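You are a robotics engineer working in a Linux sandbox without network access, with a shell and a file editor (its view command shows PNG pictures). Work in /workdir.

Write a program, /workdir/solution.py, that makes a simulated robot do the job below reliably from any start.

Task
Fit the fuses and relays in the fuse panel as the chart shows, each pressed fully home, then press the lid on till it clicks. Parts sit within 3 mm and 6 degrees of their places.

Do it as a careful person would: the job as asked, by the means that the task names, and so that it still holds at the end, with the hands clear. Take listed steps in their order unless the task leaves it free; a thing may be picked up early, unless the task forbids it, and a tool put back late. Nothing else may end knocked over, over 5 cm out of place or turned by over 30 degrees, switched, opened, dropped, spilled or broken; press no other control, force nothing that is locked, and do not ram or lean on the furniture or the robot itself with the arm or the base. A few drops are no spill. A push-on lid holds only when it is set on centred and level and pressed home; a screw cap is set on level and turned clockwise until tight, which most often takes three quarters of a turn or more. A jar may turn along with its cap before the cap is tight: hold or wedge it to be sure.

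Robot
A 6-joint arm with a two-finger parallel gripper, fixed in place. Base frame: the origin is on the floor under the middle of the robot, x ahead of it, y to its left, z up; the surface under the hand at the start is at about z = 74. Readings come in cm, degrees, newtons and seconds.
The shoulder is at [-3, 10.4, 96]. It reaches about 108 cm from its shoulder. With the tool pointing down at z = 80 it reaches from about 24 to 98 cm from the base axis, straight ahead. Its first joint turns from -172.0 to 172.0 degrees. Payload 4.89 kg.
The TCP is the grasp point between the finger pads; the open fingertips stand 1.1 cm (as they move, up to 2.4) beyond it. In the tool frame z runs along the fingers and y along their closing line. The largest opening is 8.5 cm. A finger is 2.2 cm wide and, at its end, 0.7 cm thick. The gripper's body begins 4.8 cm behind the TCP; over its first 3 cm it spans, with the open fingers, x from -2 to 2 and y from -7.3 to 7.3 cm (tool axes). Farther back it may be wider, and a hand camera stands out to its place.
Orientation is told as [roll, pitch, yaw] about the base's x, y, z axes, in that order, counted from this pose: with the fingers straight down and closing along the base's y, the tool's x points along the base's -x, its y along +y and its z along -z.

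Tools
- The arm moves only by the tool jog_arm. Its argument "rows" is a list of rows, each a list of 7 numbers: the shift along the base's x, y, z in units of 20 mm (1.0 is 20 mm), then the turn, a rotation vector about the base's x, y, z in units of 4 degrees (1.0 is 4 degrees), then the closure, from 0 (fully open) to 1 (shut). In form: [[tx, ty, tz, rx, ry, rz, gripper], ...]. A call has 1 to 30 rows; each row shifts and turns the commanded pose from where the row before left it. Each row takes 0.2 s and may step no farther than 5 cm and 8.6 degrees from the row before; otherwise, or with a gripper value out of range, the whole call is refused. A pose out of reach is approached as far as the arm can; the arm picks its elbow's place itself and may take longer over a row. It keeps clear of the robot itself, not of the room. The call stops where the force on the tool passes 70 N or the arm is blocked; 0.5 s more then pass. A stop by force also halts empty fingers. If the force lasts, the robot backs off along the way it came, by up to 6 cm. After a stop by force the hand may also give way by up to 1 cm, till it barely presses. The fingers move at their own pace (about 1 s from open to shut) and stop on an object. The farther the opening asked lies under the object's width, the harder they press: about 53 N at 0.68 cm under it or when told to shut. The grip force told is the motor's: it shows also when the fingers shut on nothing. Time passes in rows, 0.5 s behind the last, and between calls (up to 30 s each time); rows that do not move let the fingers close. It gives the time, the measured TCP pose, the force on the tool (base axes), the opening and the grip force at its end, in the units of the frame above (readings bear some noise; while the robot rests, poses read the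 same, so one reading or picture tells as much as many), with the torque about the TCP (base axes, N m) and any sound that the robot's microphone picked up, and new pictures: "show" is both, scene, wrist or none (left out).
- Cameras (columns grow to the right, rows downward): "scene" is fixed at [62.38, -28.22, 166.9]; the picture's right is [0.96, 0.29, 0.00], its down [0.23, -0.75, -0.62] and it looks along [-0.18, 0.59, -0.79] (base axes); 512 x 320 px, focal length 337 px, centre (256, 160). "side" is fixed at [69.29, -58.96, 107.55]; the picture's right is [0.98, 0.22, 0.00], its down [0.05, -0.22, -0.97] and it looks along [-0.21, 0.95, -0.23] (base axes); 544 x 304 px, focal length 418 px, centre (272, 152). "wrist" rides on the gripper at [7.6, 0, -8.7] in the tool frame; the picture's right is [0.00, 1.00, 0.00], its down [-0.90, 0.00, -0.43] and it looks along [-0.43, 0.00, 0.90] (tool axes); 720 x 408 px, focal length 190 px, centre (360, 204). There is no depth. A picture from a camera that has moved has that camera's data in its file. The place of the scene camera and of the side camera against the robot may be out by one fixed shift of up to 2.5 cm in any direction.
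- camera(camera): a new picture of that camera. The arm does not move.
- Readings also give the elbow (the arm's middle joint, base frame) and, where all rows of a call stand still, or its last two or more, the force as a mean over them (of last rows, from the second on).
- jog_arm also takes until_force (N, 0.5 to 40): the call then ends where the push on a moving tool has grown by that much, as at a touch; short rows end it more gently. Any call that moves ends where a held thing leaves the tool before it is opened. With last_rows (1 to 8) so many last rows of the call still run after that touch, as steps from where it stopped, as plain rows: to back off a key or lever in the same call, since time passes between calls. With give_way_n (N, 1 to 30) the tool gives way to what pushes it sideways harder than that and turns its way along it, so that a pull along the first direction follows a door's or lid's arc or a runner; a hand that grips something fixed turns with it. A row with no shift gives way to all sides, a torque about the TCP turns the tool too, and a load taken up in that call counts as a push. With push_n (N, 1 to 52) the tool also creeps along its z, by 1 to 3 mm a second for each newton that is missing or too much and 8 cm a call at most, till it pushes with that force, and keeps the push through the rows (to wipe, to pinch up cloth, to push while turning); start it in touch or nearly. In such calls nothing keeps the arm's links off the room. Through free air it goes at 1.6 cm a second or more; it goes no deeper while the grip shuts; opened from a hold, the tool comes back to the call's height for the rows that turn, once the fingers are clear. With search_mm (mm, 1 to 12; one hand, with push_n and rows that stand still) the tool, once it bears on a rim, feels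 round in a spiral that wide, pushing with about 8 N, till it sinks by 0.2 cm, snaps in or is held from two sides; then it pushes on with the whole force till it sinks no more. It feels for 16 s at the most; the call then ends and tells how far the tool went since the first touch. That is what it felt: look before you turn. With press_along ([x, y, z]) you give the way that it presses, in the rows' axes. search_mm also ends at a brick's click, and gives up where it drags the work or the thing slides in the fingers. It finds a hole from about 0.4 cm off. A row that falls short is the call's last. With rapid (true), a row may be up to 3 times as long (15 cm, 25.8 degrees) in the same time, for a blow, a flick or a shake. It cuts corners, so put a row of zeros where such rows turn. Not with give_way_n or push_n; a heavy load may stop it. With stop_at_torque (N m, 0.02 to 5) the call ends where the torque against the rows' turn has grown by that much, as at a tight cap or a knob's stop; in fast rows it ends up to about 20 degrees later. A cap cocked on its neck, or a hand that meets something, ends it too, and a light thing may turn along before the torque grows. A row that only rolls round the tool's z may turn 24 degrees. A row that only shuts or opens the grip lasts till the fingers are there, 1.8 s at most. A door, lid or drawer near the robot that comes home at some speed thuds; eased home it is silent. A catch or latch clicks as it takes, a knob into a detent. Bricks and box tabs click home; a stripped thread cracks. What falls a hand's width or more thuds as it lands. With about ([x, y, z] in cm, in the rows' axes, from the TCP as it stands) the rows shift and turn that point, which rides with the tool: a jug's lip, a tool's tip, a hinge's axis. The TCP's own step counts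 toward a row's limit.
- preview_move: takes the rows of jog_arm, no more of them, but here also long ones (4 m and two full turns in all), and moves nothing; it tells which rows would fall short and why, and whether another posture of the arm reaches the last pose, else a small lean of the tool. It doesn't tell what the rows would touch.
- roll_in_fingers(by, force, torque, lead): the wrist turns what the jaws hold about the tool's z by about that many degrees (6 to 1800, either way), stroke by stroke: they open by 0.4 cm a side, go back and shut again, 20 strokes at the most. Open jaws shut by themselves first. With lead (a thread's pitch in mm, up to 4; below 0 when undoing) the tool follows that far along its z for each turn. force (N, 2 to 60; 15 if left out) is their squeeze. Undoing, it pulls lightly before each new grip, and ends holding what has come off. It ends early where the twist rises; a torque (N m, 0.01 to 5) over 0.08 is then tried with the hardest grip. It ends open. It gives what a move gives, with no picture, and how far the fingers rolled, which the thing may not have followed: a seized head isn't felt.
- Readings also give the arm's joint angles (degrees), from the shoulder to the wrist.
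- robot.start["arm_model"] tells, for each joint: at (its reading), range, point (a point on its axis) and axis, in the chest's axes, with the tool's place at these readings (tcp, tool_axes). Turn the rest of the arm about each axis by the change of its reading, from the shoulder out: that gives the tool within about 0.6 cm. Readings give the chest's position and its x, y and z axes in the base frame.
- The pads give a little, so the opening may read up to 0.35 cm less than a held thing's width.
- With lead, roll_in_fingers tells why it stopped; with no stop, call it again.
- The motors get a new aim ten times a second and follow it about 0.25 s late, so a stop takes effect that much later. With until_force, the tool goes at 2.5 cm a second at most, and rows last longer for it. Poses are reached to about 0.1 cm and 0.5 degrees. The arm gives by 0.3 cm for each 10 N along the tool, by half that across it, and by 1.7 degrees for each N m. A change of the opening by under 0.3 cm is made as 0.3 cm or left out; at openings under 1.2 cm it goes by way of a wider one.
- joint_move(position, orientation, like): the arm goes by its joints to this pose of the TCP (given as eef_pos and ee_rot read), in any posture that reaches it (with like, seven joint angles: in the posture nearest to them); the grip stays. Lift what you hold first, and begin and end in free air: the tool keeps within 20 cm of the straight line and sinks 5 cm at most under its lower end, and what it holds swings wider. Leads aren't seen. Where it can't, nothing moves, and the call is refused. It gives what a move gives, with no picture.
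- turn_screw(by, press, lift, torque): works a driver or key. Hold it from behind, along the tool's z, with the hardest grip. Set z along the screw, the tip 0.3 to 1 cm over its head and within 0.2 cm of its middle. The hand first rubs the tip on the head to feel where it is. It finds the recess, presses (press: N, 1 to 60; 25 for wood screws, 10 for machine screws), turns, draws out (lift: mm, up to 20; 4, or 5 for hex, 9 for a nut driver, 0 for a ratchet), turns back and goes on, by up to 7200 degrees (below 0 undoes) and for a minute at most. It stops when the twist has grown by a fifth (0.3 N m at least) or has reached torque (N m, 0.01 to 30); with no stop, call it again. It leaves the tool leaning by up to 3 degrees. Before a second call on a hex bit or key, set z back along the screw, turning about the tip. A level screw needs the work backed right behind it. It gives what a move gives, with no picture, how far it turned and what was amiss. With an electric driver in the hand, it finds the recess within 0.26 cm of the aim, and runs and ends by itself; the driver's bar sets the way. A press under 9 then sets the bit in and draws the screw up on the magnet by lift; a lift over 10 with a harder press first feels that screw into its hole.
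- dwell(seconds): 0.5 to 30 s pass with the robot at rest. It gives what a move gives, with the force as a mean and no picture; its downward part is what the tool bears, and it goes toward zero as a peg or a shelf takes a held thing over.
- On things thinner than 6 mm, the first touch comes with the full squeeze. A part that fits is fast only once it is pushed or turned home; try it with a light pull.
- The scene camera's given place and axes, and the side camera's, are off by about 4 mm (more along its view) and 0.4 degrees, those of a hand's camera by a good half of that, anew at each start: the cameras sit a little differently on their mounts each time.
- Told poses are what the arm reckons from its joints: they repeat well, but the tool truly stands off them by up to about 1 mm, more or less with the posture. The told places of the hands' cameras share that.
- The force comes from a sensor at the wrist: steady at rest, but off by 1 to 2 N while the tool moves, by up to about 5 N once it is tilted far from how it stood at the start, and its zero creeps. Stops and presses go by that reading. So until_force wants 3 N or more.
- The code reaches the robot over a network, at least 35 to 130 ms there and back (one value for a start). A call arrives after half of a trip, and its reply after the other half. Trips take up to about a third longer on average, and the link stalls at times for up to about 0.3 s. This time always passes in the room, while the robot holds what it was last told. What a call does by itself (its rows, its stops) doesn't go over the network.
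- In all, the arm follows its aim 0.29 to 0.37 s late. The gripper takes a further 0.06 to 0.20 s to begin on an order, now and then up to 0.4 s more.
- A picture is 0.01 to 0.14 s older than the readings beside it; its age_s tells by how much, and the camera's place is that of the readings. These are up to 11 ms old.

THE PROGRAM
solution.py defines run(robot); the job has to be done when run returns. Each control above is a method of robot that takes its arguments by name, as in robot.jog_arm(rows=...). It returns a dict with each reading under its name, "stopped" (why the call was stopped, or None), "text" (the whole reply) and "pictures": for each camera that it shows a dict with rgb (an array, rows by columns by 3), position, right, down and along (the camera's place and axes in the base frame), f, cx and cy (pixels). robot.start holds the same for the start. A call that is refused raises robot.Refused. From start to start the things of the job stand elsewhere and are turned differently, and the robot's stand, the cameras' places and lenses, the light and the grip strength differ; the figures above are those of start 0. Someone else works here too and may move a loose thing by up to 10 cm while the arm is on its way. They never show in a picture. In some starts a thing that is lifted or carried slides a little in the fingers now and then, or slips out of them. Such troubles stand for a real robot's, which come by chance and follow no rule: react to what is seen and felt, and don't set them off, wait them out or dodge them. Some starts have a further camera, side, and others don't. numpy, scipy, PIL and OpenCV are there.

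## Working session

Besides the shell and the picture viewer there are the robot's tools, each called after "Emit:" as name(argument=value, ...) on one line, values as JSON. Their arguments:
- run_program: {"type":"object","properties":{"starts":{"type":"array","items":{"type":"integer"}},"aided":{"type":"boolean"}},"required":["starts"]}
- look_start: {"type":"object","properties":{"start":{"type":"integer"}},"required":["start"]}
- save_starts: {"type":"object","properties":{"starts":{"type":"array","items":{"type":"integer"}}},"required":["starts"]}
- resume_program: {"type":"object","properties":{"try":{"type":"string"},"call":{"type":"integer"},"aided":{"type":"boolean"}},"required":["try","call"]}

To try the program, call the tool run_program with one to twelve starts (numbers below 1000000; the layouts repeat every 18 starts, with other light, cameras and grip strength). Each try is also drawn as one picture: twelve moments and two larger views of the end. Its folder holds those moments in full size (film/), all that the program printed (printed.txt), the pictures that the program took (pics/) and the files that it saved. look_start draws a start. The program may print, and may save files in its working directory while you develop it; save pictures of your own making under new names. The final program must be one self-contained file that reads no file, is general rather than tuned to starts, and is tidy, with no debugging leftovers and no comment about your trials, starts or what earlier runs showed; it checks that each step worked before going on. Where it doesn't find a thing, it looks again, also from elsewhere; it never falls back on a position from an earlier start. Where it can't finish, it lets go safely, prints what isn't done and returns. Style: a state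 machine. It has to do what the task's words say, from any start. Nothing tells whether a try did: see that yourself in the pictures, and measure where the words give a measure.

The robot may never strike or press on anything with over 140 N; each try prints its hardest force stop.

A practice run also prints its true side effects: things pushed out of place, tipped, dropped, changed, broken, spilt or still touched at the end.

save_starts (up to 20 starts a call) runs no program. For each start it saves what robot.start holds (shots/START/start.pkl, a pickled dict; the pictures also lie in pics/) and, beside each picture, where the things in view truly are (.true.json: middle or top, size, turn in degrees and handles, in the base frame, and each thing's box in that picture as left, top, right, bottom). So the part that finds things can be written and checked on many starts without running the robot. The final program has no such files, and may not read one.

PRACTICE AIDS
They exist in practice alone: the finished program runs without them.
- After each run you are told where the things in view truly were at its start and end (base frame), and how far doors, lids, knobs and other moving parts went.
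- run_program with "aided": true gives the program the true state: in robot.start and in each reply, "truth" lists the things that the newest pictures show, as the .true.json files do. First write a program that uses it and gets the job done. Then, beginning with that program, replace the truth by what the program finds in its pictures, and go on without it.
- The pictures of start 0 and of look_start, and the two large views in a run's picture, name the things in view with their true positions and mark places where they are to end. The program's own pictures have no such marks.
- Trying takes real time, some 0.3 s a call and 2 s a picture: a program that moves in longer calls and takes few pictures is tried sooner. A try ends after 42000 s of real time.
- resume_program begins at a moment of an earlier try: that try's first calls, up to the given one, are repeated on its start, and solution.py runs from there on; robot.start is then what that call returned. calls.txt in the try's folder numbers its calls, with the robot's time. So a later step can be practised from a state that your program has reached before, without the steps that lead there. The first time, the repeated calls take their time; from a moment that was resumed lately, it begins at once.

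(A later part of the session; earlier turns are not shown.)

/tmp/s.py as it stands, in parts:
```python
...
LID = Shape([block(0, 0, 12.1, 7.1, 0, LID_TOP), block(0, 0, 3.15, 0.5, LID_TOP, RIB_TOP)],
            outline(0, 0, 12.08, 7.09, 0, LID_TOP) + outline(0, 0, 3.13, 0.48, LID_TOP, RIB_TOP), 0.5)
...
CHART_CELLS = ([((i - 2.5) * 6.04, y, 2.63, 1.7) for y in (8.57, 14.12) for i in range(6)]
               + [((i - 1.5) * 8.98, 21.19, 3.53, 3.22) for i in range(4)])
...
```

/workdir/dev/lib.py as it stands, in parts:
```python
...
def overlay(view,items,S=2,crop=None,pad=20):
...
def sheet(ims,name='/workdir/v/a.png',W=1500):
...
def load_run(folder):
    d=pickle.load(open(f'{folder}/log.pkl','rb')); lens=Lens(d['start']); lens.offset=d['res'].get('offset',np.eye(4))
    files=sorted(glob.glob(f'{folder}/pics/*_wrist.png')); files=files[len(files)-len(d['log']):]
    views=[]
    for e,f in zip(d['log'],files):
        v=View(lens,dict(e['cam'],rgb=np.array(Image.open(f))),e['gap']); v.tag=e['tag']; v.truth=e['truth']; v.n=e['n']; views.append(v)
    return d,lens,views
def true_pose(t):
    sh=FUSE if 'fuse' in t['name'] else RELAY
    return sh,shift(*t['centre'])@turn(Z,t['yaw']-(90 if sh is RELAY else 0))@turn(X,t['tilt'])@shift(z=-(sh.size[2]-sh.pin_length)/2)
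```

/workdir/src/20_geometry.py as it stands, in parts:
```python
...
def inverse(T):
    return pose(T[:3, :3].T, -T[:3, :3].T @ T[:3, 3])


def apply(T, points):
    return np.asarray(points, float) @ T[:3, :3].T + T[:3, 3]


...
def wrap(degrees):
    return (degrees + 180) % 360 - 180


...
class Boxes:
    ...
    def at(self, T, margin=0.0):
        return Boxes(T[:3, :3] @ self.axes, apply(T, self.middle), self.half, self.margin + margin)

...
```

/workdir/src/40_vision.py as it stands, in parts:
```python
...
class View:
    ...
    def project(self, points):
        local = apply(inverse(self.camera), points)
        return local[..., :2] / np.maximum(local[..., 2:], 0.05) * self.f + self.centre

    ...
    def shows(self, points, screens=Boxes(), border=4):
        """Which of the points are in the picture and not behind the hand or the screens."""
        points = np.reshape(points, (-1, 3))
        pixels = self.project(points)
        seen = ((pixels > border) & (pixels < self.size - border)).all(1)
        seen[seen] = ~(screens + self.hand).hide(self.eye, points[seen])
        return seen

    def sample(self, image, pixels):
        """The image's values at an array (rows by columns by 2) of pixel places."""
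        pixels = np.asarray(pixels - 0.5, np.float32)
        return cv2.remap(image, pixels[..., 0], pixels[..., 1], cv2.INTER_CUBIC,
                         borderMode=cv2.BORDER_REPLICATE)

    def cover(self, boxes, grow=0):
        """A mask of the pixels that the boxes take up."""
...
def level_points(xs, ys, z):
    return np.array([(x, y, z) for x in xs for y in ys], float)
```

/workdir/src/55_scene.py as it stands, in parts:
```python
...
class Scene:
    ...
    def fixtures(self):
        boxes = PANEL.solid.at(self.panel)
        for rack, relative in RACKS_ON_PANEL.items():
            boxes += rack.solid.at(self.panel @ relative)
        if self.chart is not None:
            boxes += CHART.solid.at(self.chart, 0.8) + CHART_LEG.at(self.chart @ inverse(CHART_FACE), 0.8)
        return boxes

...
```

View /workdir/v/a.png

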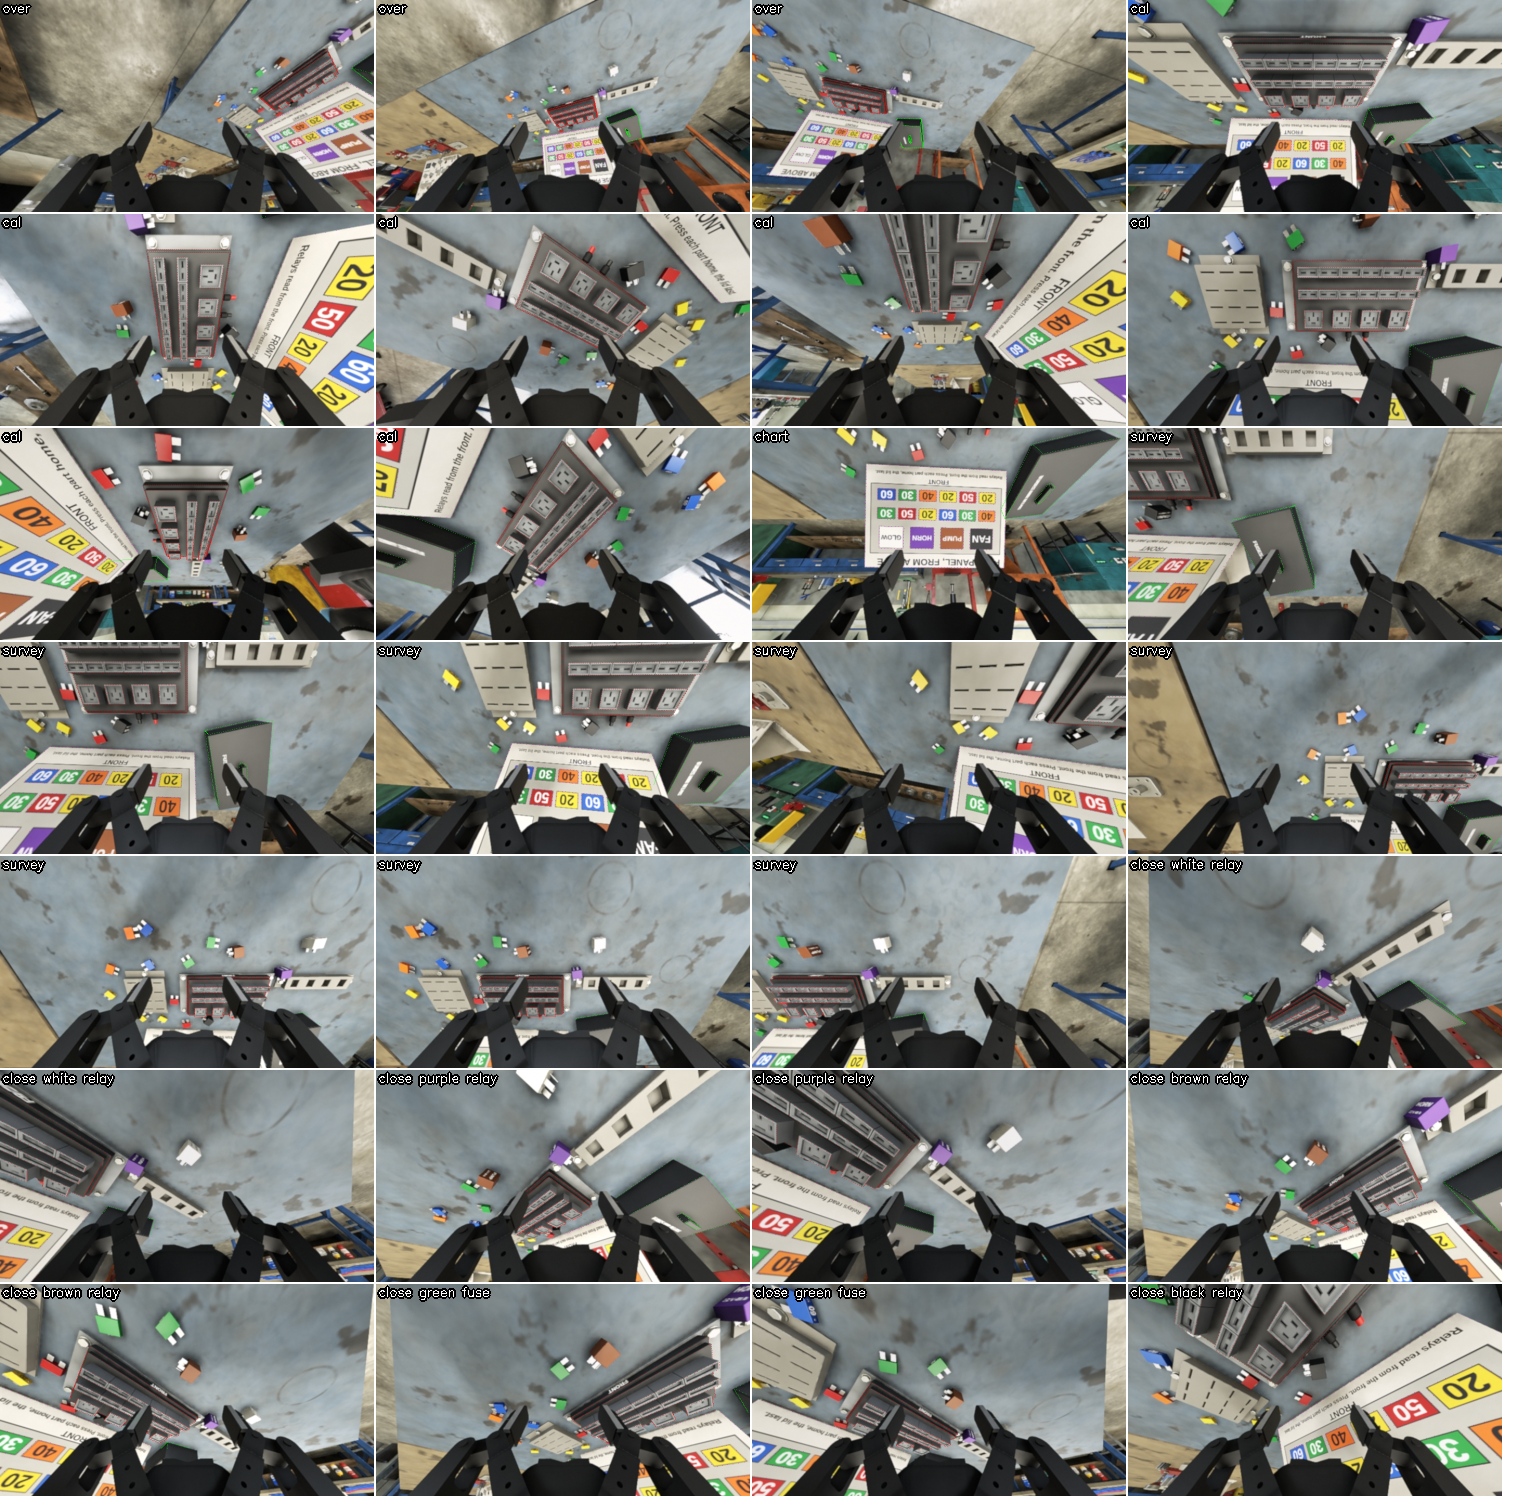

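Emit:
run_program(starts=[2,11,4,6,10,14], aided=true)

```text
start 2: the program ran to its end; ended at 245 s after 110 calls; force stops 0; side effects: none; picture: runs/007_start2/film.png
truly, at the start (base frame, cm): black relay middle [60.1, 59.9, 75.4], turned 33.0 degrees; brown relay middle [27.4, 46.9, 75.4], turned -61.0 degrees; purple relay middle [46.0, 30.0, 75.4], turned 176.0 degrees; white relay middle [43.6, 51.9, 76.1], turned -9.0 degrees; orange fuse middle [77.0, 40.1, 74.4], turned 120.0 degrees; green fuse middle [71.9, 46.5, 74.4], turned 126.0 degrees; blue fuse middle [91.7, 28.7, 74.4], turned 75.0 degrees; yellow fuse middle [64.0, 16.0, 74.4], turned 106.0 degrees; red fuse middle [62.3, 53.1, 74.4], turned 53.0 degrees; green fuse middle [60.2, 10.9, 74.4], turned -145.0 degrees; yellow fuse middle [45.3, 22.2, 74.4], turned 118.0 degrees; red fuse middle [55.7, 26.0, 74.4], turned 55.0 degrees; yellow fuse middle [75.5, 8.2, 74.4], turned 125.0 degrees; orange fuse middle [88.5, 16.5, 74.4], turned 158.0 degrees; green fuse middle [84.8, 32.7, 74.4], turned -136.0 degrees; blue fuse middle [73.6, 14.9, 74.7], turned -15.0 degrees
truly, at the end (base frame, cm): black relay middle [60.1, 59.9, 75.4], turned 33.0 degrees; brown relay middle [27.4, 46.9, 75.4], turned -61.0 degrees; purple relay middle [46.0, 30.0, 75.4], turned 176.0 degrees; white relay middle [43.6, 51.9, 76.1], turned -9.0 degrees; orange fuse middle [77.0, 40.1, 74.4], turned 120.0 degrees; green fuse middle [71.9, 46.5, 74.4], turned 126.0 degrees; blue fuse middle [91.7, 28.7, 74.4], turned 75.0 degrees; yellow fuse middle [64.0, 16.0, 74.4], turned 106.0 degrees; red fuse middle [62.3, 53.1, 74.4], turned 53.0 degrees; green fuse middle [60.2, 10.9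, 74.4], turned -145.0 degrees; yellow fuse middle [45.3, 22.2, 74.4], turned 118.0 degrees; red fuse middle [55.7, 26.0, 74.4], turned 55.0 degrees; yellow fuse middle [75.5, 8.2, 74.4], turned 125.0 degrees; orange fuse middle [88.5, 16.5, 74.4], turned 158.0 degrees; green fuse middle [84.8, 32.7, 74.4], turned -136.0 degrees; blue fuse middle [73.6, 14.9, 74.7], turned -15.0 degrees
found 0.7284809739538785 0.8730320078475983 0.8420573149694006 2.4727115631103516
cal [56.58 43.08 74.01] [ 0.05  0.23 -0.18] [-0.15 -0.07  0.03] 0.5045192241668701
touch 74.04030801891511 [-0.31 -0.5   0.61]
calls 110 pics 51

start 11: the program ran to its end; ended at 247 s after 110 calls; force stops 0; side effects: none; picture: runs/007_start11/film.png
truly, at the start (base frame, cm): black relay middle [61.1, 56.8, 75.4], turned 116.0 degrees; brown relay middle [32.7, 41.3, 75.4], turned 25.0 degrees; purple relay middle [32.3, 49.3, 75.4], turned -149.0 degrees; white relay middle [52.7, 39.5, 76.0], turned 109.0 degrees; orange fuse middle [71.6, -0.3, 74.4], turned 25.0 degrees; green fuse middle [52.1, 27.8, 74.4], turned -128.0 degrees; blue fuse middle [78.6, 36.5, 74.4], turned -102.0 degrees; yellow fuse middle [85.5, 26.3, 74.5], turned 19.0 degrees; red fuse middle [84.2, 33.2, 74.4], turned -78.0 degrees; green fuse middle [105.1, 17.3, 74.4], turned 62.0 degrees; yellow fuse middle [102.5, 6.3, 74.4], turned 127.0 degrees; red fuse middle [95.6, 15.9, 74.5], turned 40.0 degrees; yellow fuse middle [63.6, 17.8, 74.4], turned 163.0 degrees; orange fuse middle [72.2, 43.1, 74.4], turned 117.0 degrees; green fuse middle [92.1, 21.3, 74.7], turned -171.0 degrees; blue fuse middle [79.9, -1.8, 74.4], turned 154.0 degrees
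truly, at the end (base frame, cm): black relay middle [61.1, 56.8, 75.4], turned 116.0 degrees; brown relay middle [32.7, 41.3, 75.4], turned 25.0 degrees; purple relay middle [32.3, 49.3, 75.4], turned -149.0 degrees; white relay middle [52.7, 39.5, 76.0], turned 109.0 degrees; orange fuse middle [71.6, -0.3, 74.4], turned 25.0 degrees; green fuse middle [52.1, 27.8, 74.4], turned -128.0 degrees; blue fuse middle [78.6, 36.5, 74.4], turned -102.0 degrees; yellow fuse middle [85.5, 26.3, 74.5], turned 19.0 degrees; red fuse middle [84.2, 33.2, 74.4], turned -78.0 degrees; green fuse middle [105.1, 17.3, 74.4], turned 62.0 degrees; yellow fuse middle [102.5, 6.3, 74.4], turned 127.0 degrees; red fuse middle [95.6, 15.9, 74.5], turned 40.0 degrees; yellow fuse middle [63.6, 17.8, 74.4], turned 163.0 degrees; orange fuse middle [72.2, 43.1, 74.4], turned 117.0 degrees; green fuse middle [92.1, 21.3, 74.7], turned -171.0 degrees; blue fuse middle [79.9, -1.8, 74.4], turned 154.0 degrees
found 0.7306323931939152 0.7584724353572467 0.8908345238935276 2.6629629135131836
cal [67.11 32.61 74.04] [ 0.39  0.07 -0.4 ] [-0.19  0.15  0.08] 0.5617334842681885
touch 74.07267880070187 [-0.42  0.15  0.3 ]
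calls 110 pics 51

start 4: the program ran to its end; ended at 242 s after 110 calls; force stops 0; side effects: none; picture: runs/007_start4/film.png
truly, at the start (base frame, cm): black relay middle [42.1, 34.1, 75.4], turned -140.0 degrees; brown relay middle [36.3, 30.0, 75.4], turned -53.0 degrees; purple relay middle [26.4, 41.7, 75.4], turned -129.0 degrees; white relay middle [19.8, 57.0, 75.4], turned 41.0 degrees; orange fuse middle [64.1, 15.9, 74.9], turned -87.0 degrees; green fuse middle [44.6, 25.0, 74.4], turned -54.0 degrees; blue fuse middle [60.3, 4.6, 74.4], turned -153.0 degrees; yellow fuse middle [61.4, 47.9, 74.4], turned 50.0 degrees; red fuse middle [52.8, 25.1, 74.4], turned 53.0 degrees; green fuse middle [47.0, 30.8, 74.4], turned -82.0 degrees; yellow fuse middle [80.1, 26.1, 74.7], turned 3.0 degrees; red fuse middle [68.6, 41.5, 74.4], turned -63.0 degrees; yellow fuse middle [91.1, 30.4, 74.4], turned 80.0 degrees; orange fuse middle [49.2, 9.1, 74.4], turned 24.0 degrees; green fuse middle [72.1, 36.0, 74.4], turned -30.0 degrees; blue fuse middle [83.7, 11.3, 74.4], turned 116.0 degrees
truly, at the end (base frame, cm): black relay middle [42.1, 34.1, 75.4], turned -140.0 degrees; brown relay middle [36.3, 30.0, 75.4], turned -53.0 degrees; purple relay middle [26.4, 41.7, 75.4], turned -129.0 degrees; white relay middle [19.8, 57.0, 75.4], turned 41.0 degrees; orange fuse middle [64.1, 15.9, 74.9], turned -87.0 degrees; green fuse middle [44.6, 25.0, 74.4], turned -54.0 degrees; blue fuse middle [60.3, 4.6, 74.4], turned -153.0 degrees; yellow fuse middle [61.4, 47.9, 74.4], turned 50.0 degrees; red fuse middle [52.8, 25.1, 74.4], turned 53.0 degrees; green fuse middle [47.0, 30.8, 74.4], turned -82.0 degrees; yellow fuse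 middle [80.1, 26.1, 74.7], turned 3.0 degrees; red fuse middle [68.6, 41.5, 74.4], turned -63.0 degrees; yellow fuse middle [91.1, 30.4, 74.4], turned 80.0 degrees; orange fuse middle [49.2, 9.1, 74.4], turned 24.0 degrees; green fuse middle [72.1, 36.0, 74.4], turned -30.0 degrees; blue fuse middle [83.7, 11.3, 74.4], turned 116.0 degrees
found 0.8743151734812442 0.8595671402486164 0.8957886747554629 2.0833804607391357
cal [52.98 39.61 74.06] [-0.13  0.05 -0.09] [0.17 0.04 0.04] 0.6204984188079834
touch 74.04952678027614 [-0.09 -0.05  0.1 ]
calls 110 pics 51

start 6: the program ran to its end; ended at 247 s after 110 calls; force stops 0; side effects: none; picture: runs/007_start6/film.png
truly, at the start (base frame, cm): black relay middle [46.1, 33.1, 75.4], turned -177.0 degrees; brown relay middle [50.1, 21.2, 75.4], turned 58.0 degrees; purple relay middle [25.5, 41.6, 75.4], turned 138.0 degrees; white relay middle [33.7, 34.1, 75.4], turned 45.0 degrees; orange fuse middle [65.9, 11.9, 74.4], turned -61.0 degrees; green fuse middle [92.6, 12.5, 74.8], turned 137.0 degrees; blue fuse middle [102.2, 6.7, 74.4], turned 164.0 degrees; yellow fuse middle [70.7, 40.4, 74.4], turned -93.0 degrees; red fuse middle [85.3, 24.2, 74.4], turned 158.0 degrees; green fuse middle [93.9, -0.6, 74.4], turned 119.0 degrees; yellow fuse middle [59.6, 16.6, 74.4], turned 38.0 degrees; red fuse middle [75.5, 5.8, 74.8], turned 45.0 degrees; yellow fuse middle [71.2, 0.3, 74.4], turned 85.0 degrees; orange fuse middle [80.9, 28.5, 74.4], turned 57.0 degrees; green fuse middle [85.9, 19.8, 74.4], turned -133.0 degrees; blue fuse middle [89.0, -4.1, 74.4], turned 120.0 degrees
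truly, at the end (base frame, cm): black relay middle [46.1, 33.1, 75.4], turned -177.0 degrees; brown relay middle [50.1, 21.2, 75.4], turned 58.0 degrees; purple relay middle [25.5, 41.6, 75.4], turned 138.0 degrees; white relay middle [33.7, 34.1, 75.4], turned 45.0 degrees; orange fuse middle [65.9, 11.9, 74.4], turned -61.0 degrees; green fuse middle [92.6, 12.5, 74.8], turned 137.0 degrees; blue fuse middle [102.2, 6.7, 74.4], turned 164.0 degrees; yellow fuse middle [70.7, 40.4, 74.4], turned -93.0 degrees; red fuse middle [85.3, 24.2, 74.4], turned 158.0 degrees; green fuse middle [93.9, -0.6, 74.4], turned 119.0 degrees; yellow fuse middle [59.6, 16.6, 74.4], turned 38.0 degrees; red fuse middle [75.5, 5.8, 74.8], turned 45.0 degrees; yellow fuse middle [71.2, 0.3, 74.4], turned 85.0 degrees; orange fuse middle [80.9, 28.5, 74.4], turned 57.0 degrees; green fuse middle [85.9, 19.8, 74.4], turned -133.0 degrees; blue fuse middle [89.0, -4.1, 74.4], turned 120.0 degrees
found 0.7523174498966726 0.8235483925917428 0.7681504377060407 1.9572153091430664
cal [67.05 25.4  73.91] [ 0.16 -0.15  0.4 ] [-0.09 -0.05  0.18] 0.43573689460754395
touch 73.99347808953405 [-0.07 -0.12  0.83]
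calls 110 pics 51

start 10: the program ran to its end; ended at 243 s after 110 calls; force stops 0; side effects: none; picture: runs/007_start10/film.png
truly, at the start (base frame, cm): black relay middle [45.4, 28.1, 75.4], turned -44.0 degrees; brown relay middle [39.9, 39.6, 75.4], turned 136.0 degrees; purple relay middle [57.9, 48.2, 75.4], turned 175.0 degrees; white relay middle [32.7, 45.3, 75.4], turned -153.0 degrees; orange fuse middle [61.5, 2.7, 74.4], turned -169.0 degrees; green fuse middle [97.2, 4.4, 74.4], turned 133.0 degrees; blue fuse middle [61.9, 15.2, 74.4], turned 168.0 degrees; yellow fuse middle [104.3, 11.4, 74.4], turned -122.0 degrees; red fuse middle [69.9, -1.4, 74.4], turned -105.0 degrees; green fuse middle [78.5, 24.4, 75.2], turned 123.0 degrees; yellow fuse middle [75.1, 19.0, 74.8], turned -132.0 degrees; red fuse middle [55.1, 25.1, 74.4], turned 173.0 degrees; yellow fuse middle [102.9, 23.1, 74.4], turned 139.0 degrees; orange fuse middle [90.4, 2.6, 74.4], turned -157.0 degrees; green fuse middle [79.8, -1.0, 74.4], turned 110.0 degrees; blue fuse middle [88.2, 25.5, 74.6], turned -69.0 degrees
truly, at the end (base frame, cm): black relay middle [45.4, 28.1, 75.4], turned -44.0 degrees; brown relay middle [39.9, 39.6, 75.4], turned 136.0 degrees; purple relay middle [57.9, 48.2, 75.4], turned 175.0 degrees; white relay middle [32.7, 45.3, 75.4], turned -153.0 degrees; orange fuse middle [61.5, 2.7, 74.4], turned -169.0 degrees; green fuse middle [97.2, 4.4, 74.4], turned 133.0 degrees; blue fuse middle [61.9, 15.2, 74.4], turned 168.0 degrees; yellow fuse middle [104.3, 11.4, 74.4], turned -122.0 degrees; red fuse middle [69.9, -1.4, 74.4], turned -105.0 degrees; green fuse middle [78.5, 24.4, 75.2], turned 123.0 degrees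; yellow fuse middle [75.1, 19.0, 74.8], turned -132.0 degrees; red fuse middle [55.1, 25.1, 74.4], turned 173.0 degrees; yellow fuse middle [102.9, 23.1, 74.4], turned 139.0 degrees; orange fuse middle [90.4, 2.6, 74.4], turned -157.0 degrees; green fuse middle [79.8, -1.0, 74.4], turned 110.0 degrees; blue fuse middle [88.2, 25.5, 74.6], turned -69.0 degrees
found 0.8445500477418613 0.7932145385607805 0.8859733579634779 2.162501573562622
cal [67.13 32.53 74.02] [ 0.17 -0.03 -0.18] [ 0.2  -0.03 -0.1 ] 0.4155552387237549
touch 74.07030801891511 [-0.08 -0.69  0.56]
calls 110 pics 51

start 14: the program ran to its end; ended at 245 s after 110 calls; force stops 0; side effects: none; picture: runs/007_start14/film.png
truly, at the start (base frame, cm): black relay middle [39.6, 15.2, 75.4], turned -84.0 degrees; brown relay middle [24.7, 47.9, 75.4], turned -119.0 degrees; purple relay middle [50.5, 34.1, 75.6], turned 45.0 degrees; white relay middle [45.4, 20.4, 75.4], turned 161.0 degrees; orange fuse middle [91.5, -1.5, 74.4], turned -175.0 degrees; green fuse middle [67.6, 34.7, 74.4], turned 38.0 degrees; blue fuse middle [76.9, 14.4, 75.2], turned 165.0 degrees; yellow fuse middle [89.0, 15.7, 74.4], turned 176.0 degrees; red fuse middle [92.2, 10.6, 74.4], turned 146.0 degrees; green fuse middle [69.7, -10.3, 74.4], turned -165.0 degrees; yellow fuse middle [72.7, 30.3, 74.4], turned -32.0 degrees; red fuse middle [86.1, 11.6, 74.9], turned -133.0 degrees; yellow fuse middle [80.6, 21.2, 74.4], turned 50.0 degrees; orange fuse middle [64.8, -4.7, 74.4], turned 149.0 degrees; green fuse middle [80.9, -10.0, 74.4], turned -115.0 degrees; blue fuse middle [57.4, 13.9, 74.4], turned -174.0 degrees
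truly, at the end (base frame, cm): black relay middle [39.6, 15.2, 75.4], turned -84.0 degrees; brown relay middle [24.7, 47.9, 75.4], turned -119.0 degrees; purple relay middle [50.5, 34.1, 75.6], turned 45.0 degrees; white relay middle [45.4, 20.4, 75.4], turned 161.0 degrees; orange fuse middle [91.5, -1.5, 74.4], turned -175.0 degrees; green fuse middle [67.6, 34.7, 74.4], turned 38.0 degrees; blue fuse middle [76.9, 14.4, 75.2], turned 165.0 degrees; yellow fuse middle [89.0, 15.7, 74.4], turned 176.0 degrees; red fuse middle [92.2, 10.6, 74.4], turned 146.0 degrees; green fuse middle [69.7, -10.3, 74.4], turned -165.0 degrees; yellow fuse middle [72.7, 30.3, 74.4], turned -32.0 degrees; red fuse middle [86.1, 11.6, 74.9], turned -133.0 degrees; yellow fuse middle [80.6, 21.2, 74.4], turned 50.0 degrees; orange fuse middle [64.8, -4.7, 74.4], turned 149.0 degrees; green fuse middle [80.9, -10.0, 74.4], turned -115.0 degrees; blue fuse middle [57.4, 13.9, 74.4], turned -174.0 degrees
found 0.8189974229394653 0.8539870399103329 0.8452435300487053 1.980285882949829
cal [63.59 21.94 74.03] [-0.05 -0.14  0.03] [-0.02  0.06 -0.1 ] 0.4703710079193115
touch 74.05952678027613 [-0.24 -0.77  0.89]
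calls 110 pics 51
```

```bash
cd /workdir/dev; cat > data.py <<'E'
from lib import *
RUNS=sorted(glob.glob('/workdir/runs/00[67]_start*'))
def cases(runs=RUNS):
    for r in runs:
        d,lens,V=load_run(r); sc=Scene(); res=d['res']; sc.panel,sc.chart,sc.lid=res['panel'],res['chart'],res['lid']; sc.table=sc.panel[2,3]
        seen={}
        for v in V:
            for th in v.truth or []: seen[th['name'],tuple(th['centre'])]=th
        things=sorted(seen.values(), key=lambda th: apply(inverse(sc.panel), th['centre'])[0])
        C=[v for v in V if v.tag.startswith('close')]
        yield r.split('start')[1],sc,V,[(th,C[2*k:2*k+2]) for k,th in enumerate(things)]
E
python3 -c "
from data import *
ims=[]
for name,sc,V,P in cases():
    for th,vs in sorted(P,key=lambda p:p[0]['name'][::-1]):
        v=vs[0]; ims.append(cv2.resize(overlay(v,[],1,np.array(th['centre']),34),(92,92),interpolation=cv2.INTER_CUBIC))
    for th,vs in sorted(P,key=lambda p:p[0]['name'][::-1]):
        v=vs[1]; ims.append(cv2.resize(overlay(v,[],1,np.array(th['centre']),34),(92,92),interpolation=cv2.INTER_CUBIC))
    print(name,len(P))
sheet(ims,W=1505)
"
```

```text
0 16
8 16
10 16
11 16
14 16
2 16
4 16
6 16
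```

View /workdir/v/a.png

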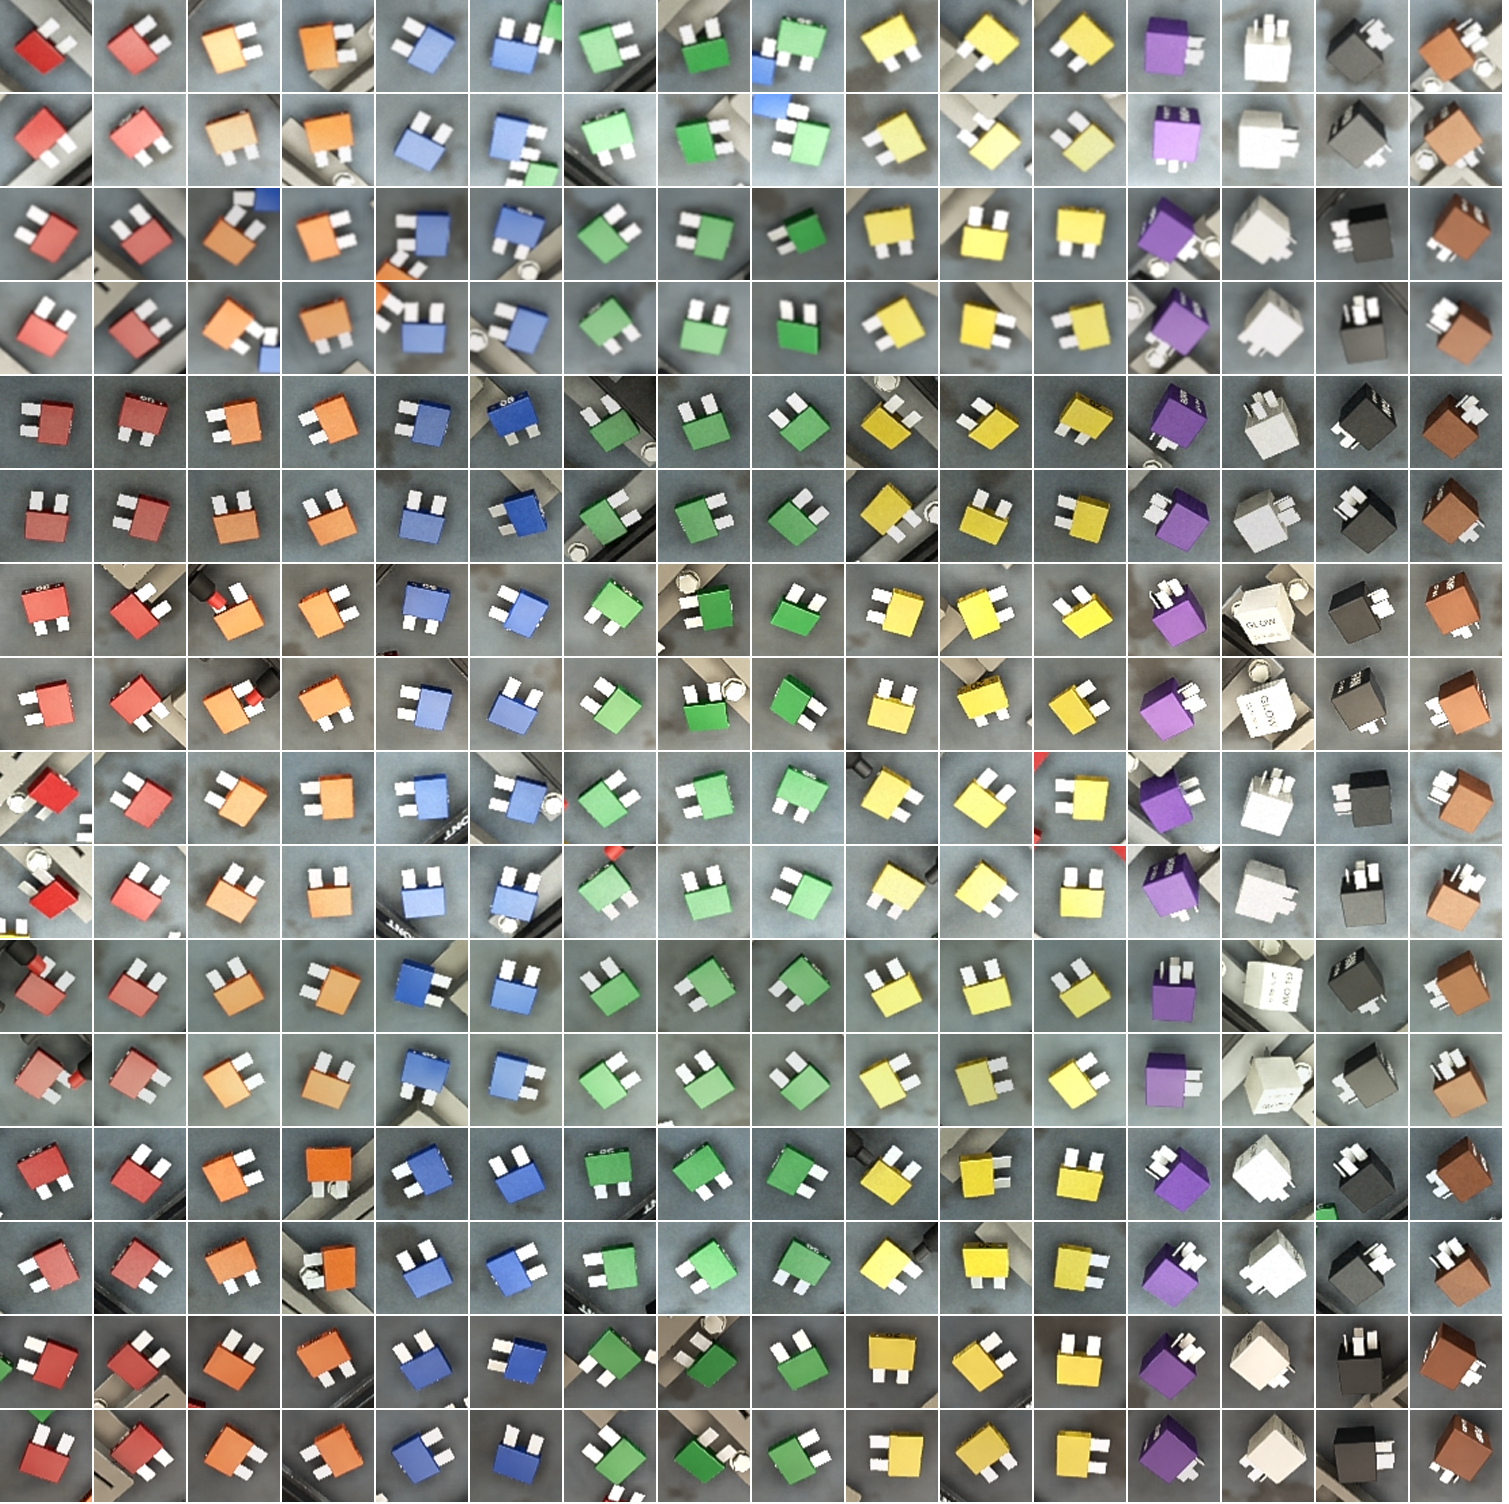

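```bash
cd /workdir/dev; python3 -c "
from data import *
import collections
S=collections.defaultdict(list); C=collections.defaultdict(list)
for name,sc,V,P in cases():
    v=[v for v in V if v.tag=='chart'][0]
    pts=apply(sc.chart,level_points((-15,-9,-3,3,9,15),(11.3,17),0)); paper=np.median(v.sample(v.rgb,v.project(pts)[None])[0],0)
    pts=apply(sc.chart,level_points((-20.3,20.3),(3,8,13,18),0)); paper2=np.median(v.sample(v.rgb,v.project(pts)[None])[0],0)
    g=paper.mean()/paper; print(name,paper,paper2,g)
    hsv=lambda c:cv2.cvtColor(np.float32(c*g/255).reshape(-1,1,3),cv2.COLOR_RGB2HSV)[:,0]
    cols='yellow red yellow orange green blue orange green blue yellow red green black brown purple white'.split()
    for (x,y,hx,hy),c in zip(CHART_CELLS,cols):
        pts=apply(sc.chart,level_points((x-hx+.45,x+hx-.45),y+np.array([-.7,0,.7])*hy,0)); C[c].append(hsv(np.median(v.sample(v.rgb,v.project(pts)[None])[0],0))[0])
    for v in V:
        if v.tag in('over','chart'): continue
        for th,_ in P:
            sh,T=true_pose(th)
            if abs(th['tilt']-90)>3: continue
            p=apply(T,sh.middle)+Z*sh.size[1]/2
            if np.linalg.norm(p-v.eye)<40 and v.shows(p,sc.fixtures()+LID.solid.at(sc.lid,0),12)[0] and not v.cover(v.hand,8)[tuple(v.project(p).astype(int)[::-1])]: S[th['name'].split()[0]].append(hsv(v.sample(v.rgb,v.project(p)[None,None])[0])[0])
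        if v.tag=='survey':
            pts=apply(sc.panel,level_points(range(-40,40,7),(-24,-15),0)); s=v.shows(pts,sc.fixtures(),12)
            if s.any(): S['table']+=list(hsv(v.sample(v.rgb,v.project(pts[s])[None])[0]))
for D in (C,S):
  print()
  for c,a in D.items():
    a=np.array(a)
    if c=='red': a[:,0]=wrap(a[:,0])
    print(c,len(a),*[np.percentile(a[:,k],[1,10,50,90,99]) for k in range(3)],np.percentile(a[:,1]*a[:,2],[1,10,50,90,99]))
"
```

```text
0 [208.24 206.28 195.12] [225.83 224.62 216.03] [0.98 0.99 1.04]
8 [218.69 214.78 203.1 ] [237.15 232.78 221.9 ] [0.97 0.99 1.04]
10 [191.   189.57 176.56] [217.13 213.45 201.49] [0.97 0.98 1.05]
11 [242.02 236.43 219.13] [254.81 254.39 240.9 ] [0.96 0.98 1.06]
14 [231.59 228.59 216.5 ] [251.52 249.35 236.54] [0.97 0.99 1.04]
2 [196.84 199.8  184.83] [213.02 215.57 202.07] [0.98 0.97 1.05]
4 [207.3  208.74 195.95] [231.18 233.77 224.98] [0.98 0.98 1.04]
6 [215.69 209.07 192.99] [240.57 232.6  218.69] [0.95 0.98 1.07]

yellow 24 [54.73 54.97 56.73 59.08 61.7 ] [0.57 0.59 0.63 0.68 0.68] [0.83 0.84 0.93 0.97 0.99] [0.49 0.52 0.59 0.62 0.63]
red 16 [-1.   -0.56 -0.    0.49  0.77] [0.65 0.66 0.7  0.72 0.73] [0.65 0.7  0.73 0.86 0.89] [0.46 0.48 0.5  0.58 0.6 ]
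orange 16 [22.17 23.74 27.24 30.94 32.73] [0.62 0.64 0.69 0.73 0.73] [0.83 0.83 0.91 0.97 0.97] [0.52 0.57 0.62 0.66 0.67]
green 24 [130.62 131.15 132.18 133.37 133.68] [0.54 0.55 0.59 0.61 0.62] [0.57 0.6  0.64 0.76 0.81] [0.34 0.35 0.38 0.44 0.45]
blue 16 [219.17 219.68 222.34 224.08 224.26] [0.65 0.66 0.7  0.72 0.74] [0.71 0.74 0.83 0.92 0.98] [0.51 0.52 0.57 0.64 0.64]
black 8 [189.15 202.23 221.62 246.52 248.45] [0.03 0.03 0.04 0.08 0.08] [0.25 0.25 0.27 0.33 0.33] [0.01 0.01 0.01 0.02 0.02]
brown 8 [18.58 18.63 20.38 21.08 21.88] [0.53 0.54 0.54 0.56 0.56] [0.58 0.62 0.65 0.73 0.76] [0.32 0.34 0.35 0.39 0.41]
purple 8 [263.19 264.21 265.62 269.01 269.57] [0.51 0.52 0.54 0.57 0.58] [0.69 0.7  0.73 0.82 0.86] [0.36 0.38 0.41 0.44 0.46]
white 8 [220.92 223.7  230.33 235.8  237.23] [0.04 0.05 0.07 0.08 0.09] [0.92 0.92 1.   1.05 1.06] [0.04 0.05 0.06 0.09 0.1 ]

brown 78 [16.61 17.74 21.58 25.26 26.71] [0.26 0.35 0.46 0.55 0.6 ] [0.54 0.58 0.74 0.88 0.94] [0.25 0.28 0.33 0.39 0.44]
orange 195 [19.85 22.09 29.56 38.07 45.43] [0.22 0.36 0.62 0.76 0.8 ] [0.78 0.84 0.93 0.97 0.98] [0.2  0.35 0.57 0.69 0.74]
green 346 [121.66 126.76 130.81 134.39 139.  ] [0.19 0.29 0.52 0.64 0.69] [0.54 0.6  0.72 0.89 0.98] [0.16 0.24 0.36 0.46 0.53]
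yellow 336 [49.96 52.44 57.92 62.28 63.92] [0.15 0.32 0.58 0.71 0.77] [0.8  0.86 0.95 0.98 0.99] [0.15 0.3  0.54 0.65 0.7 ]
blue 209 [215.3  217.53 220.96 224.04 226.73] [0.28 0.37 0.62 0.74 0.8 ] [0.67 0.76 0.89 1.02 1.04] [0.27 0.35 0.52 0.66 0.7 ]
purple 95 [264.96 266.42 269.3  271.78 274.66] [0.25 0.32 0.42 0.48 0.53] [0.61 0.7  0.86 0.96 1.04] [0.26 0.28 0.34 0.4  0.45]
white 47 [218.2  224.1  234.35 250.07 331.06] [0.01 0.03 0.06 0.08 0.1 ] [0.83 0.92 1.01 1.04 1.06] [0.01 0.03 0.07 0.07 0.1 ]
red 280 [-1.46 -0.21  1.26  3.69  6.79] [0.32 0.4  0.64 0.76 0.81] [0.66 0.72 0.83 0.94 0.98] [0.27 0.34 0.52 0.63 0.69]
table 610 [ 18.53 196.85 208.05 217.72 243.76] [0.01 0.06 0.12 0.17 0.67] [0.35 0.46 0.62 0.8  0.93] [0.01 0.03 0.07 0.12 0.48]
black 103 [  1.75  19.19 128.34 299.67 350.69] [0.   0.01 0.03 0.06 0.09] [0.24 0.28 0.37 0.52 0.58] [0.   0.   0.01 0.02 0.05]
```

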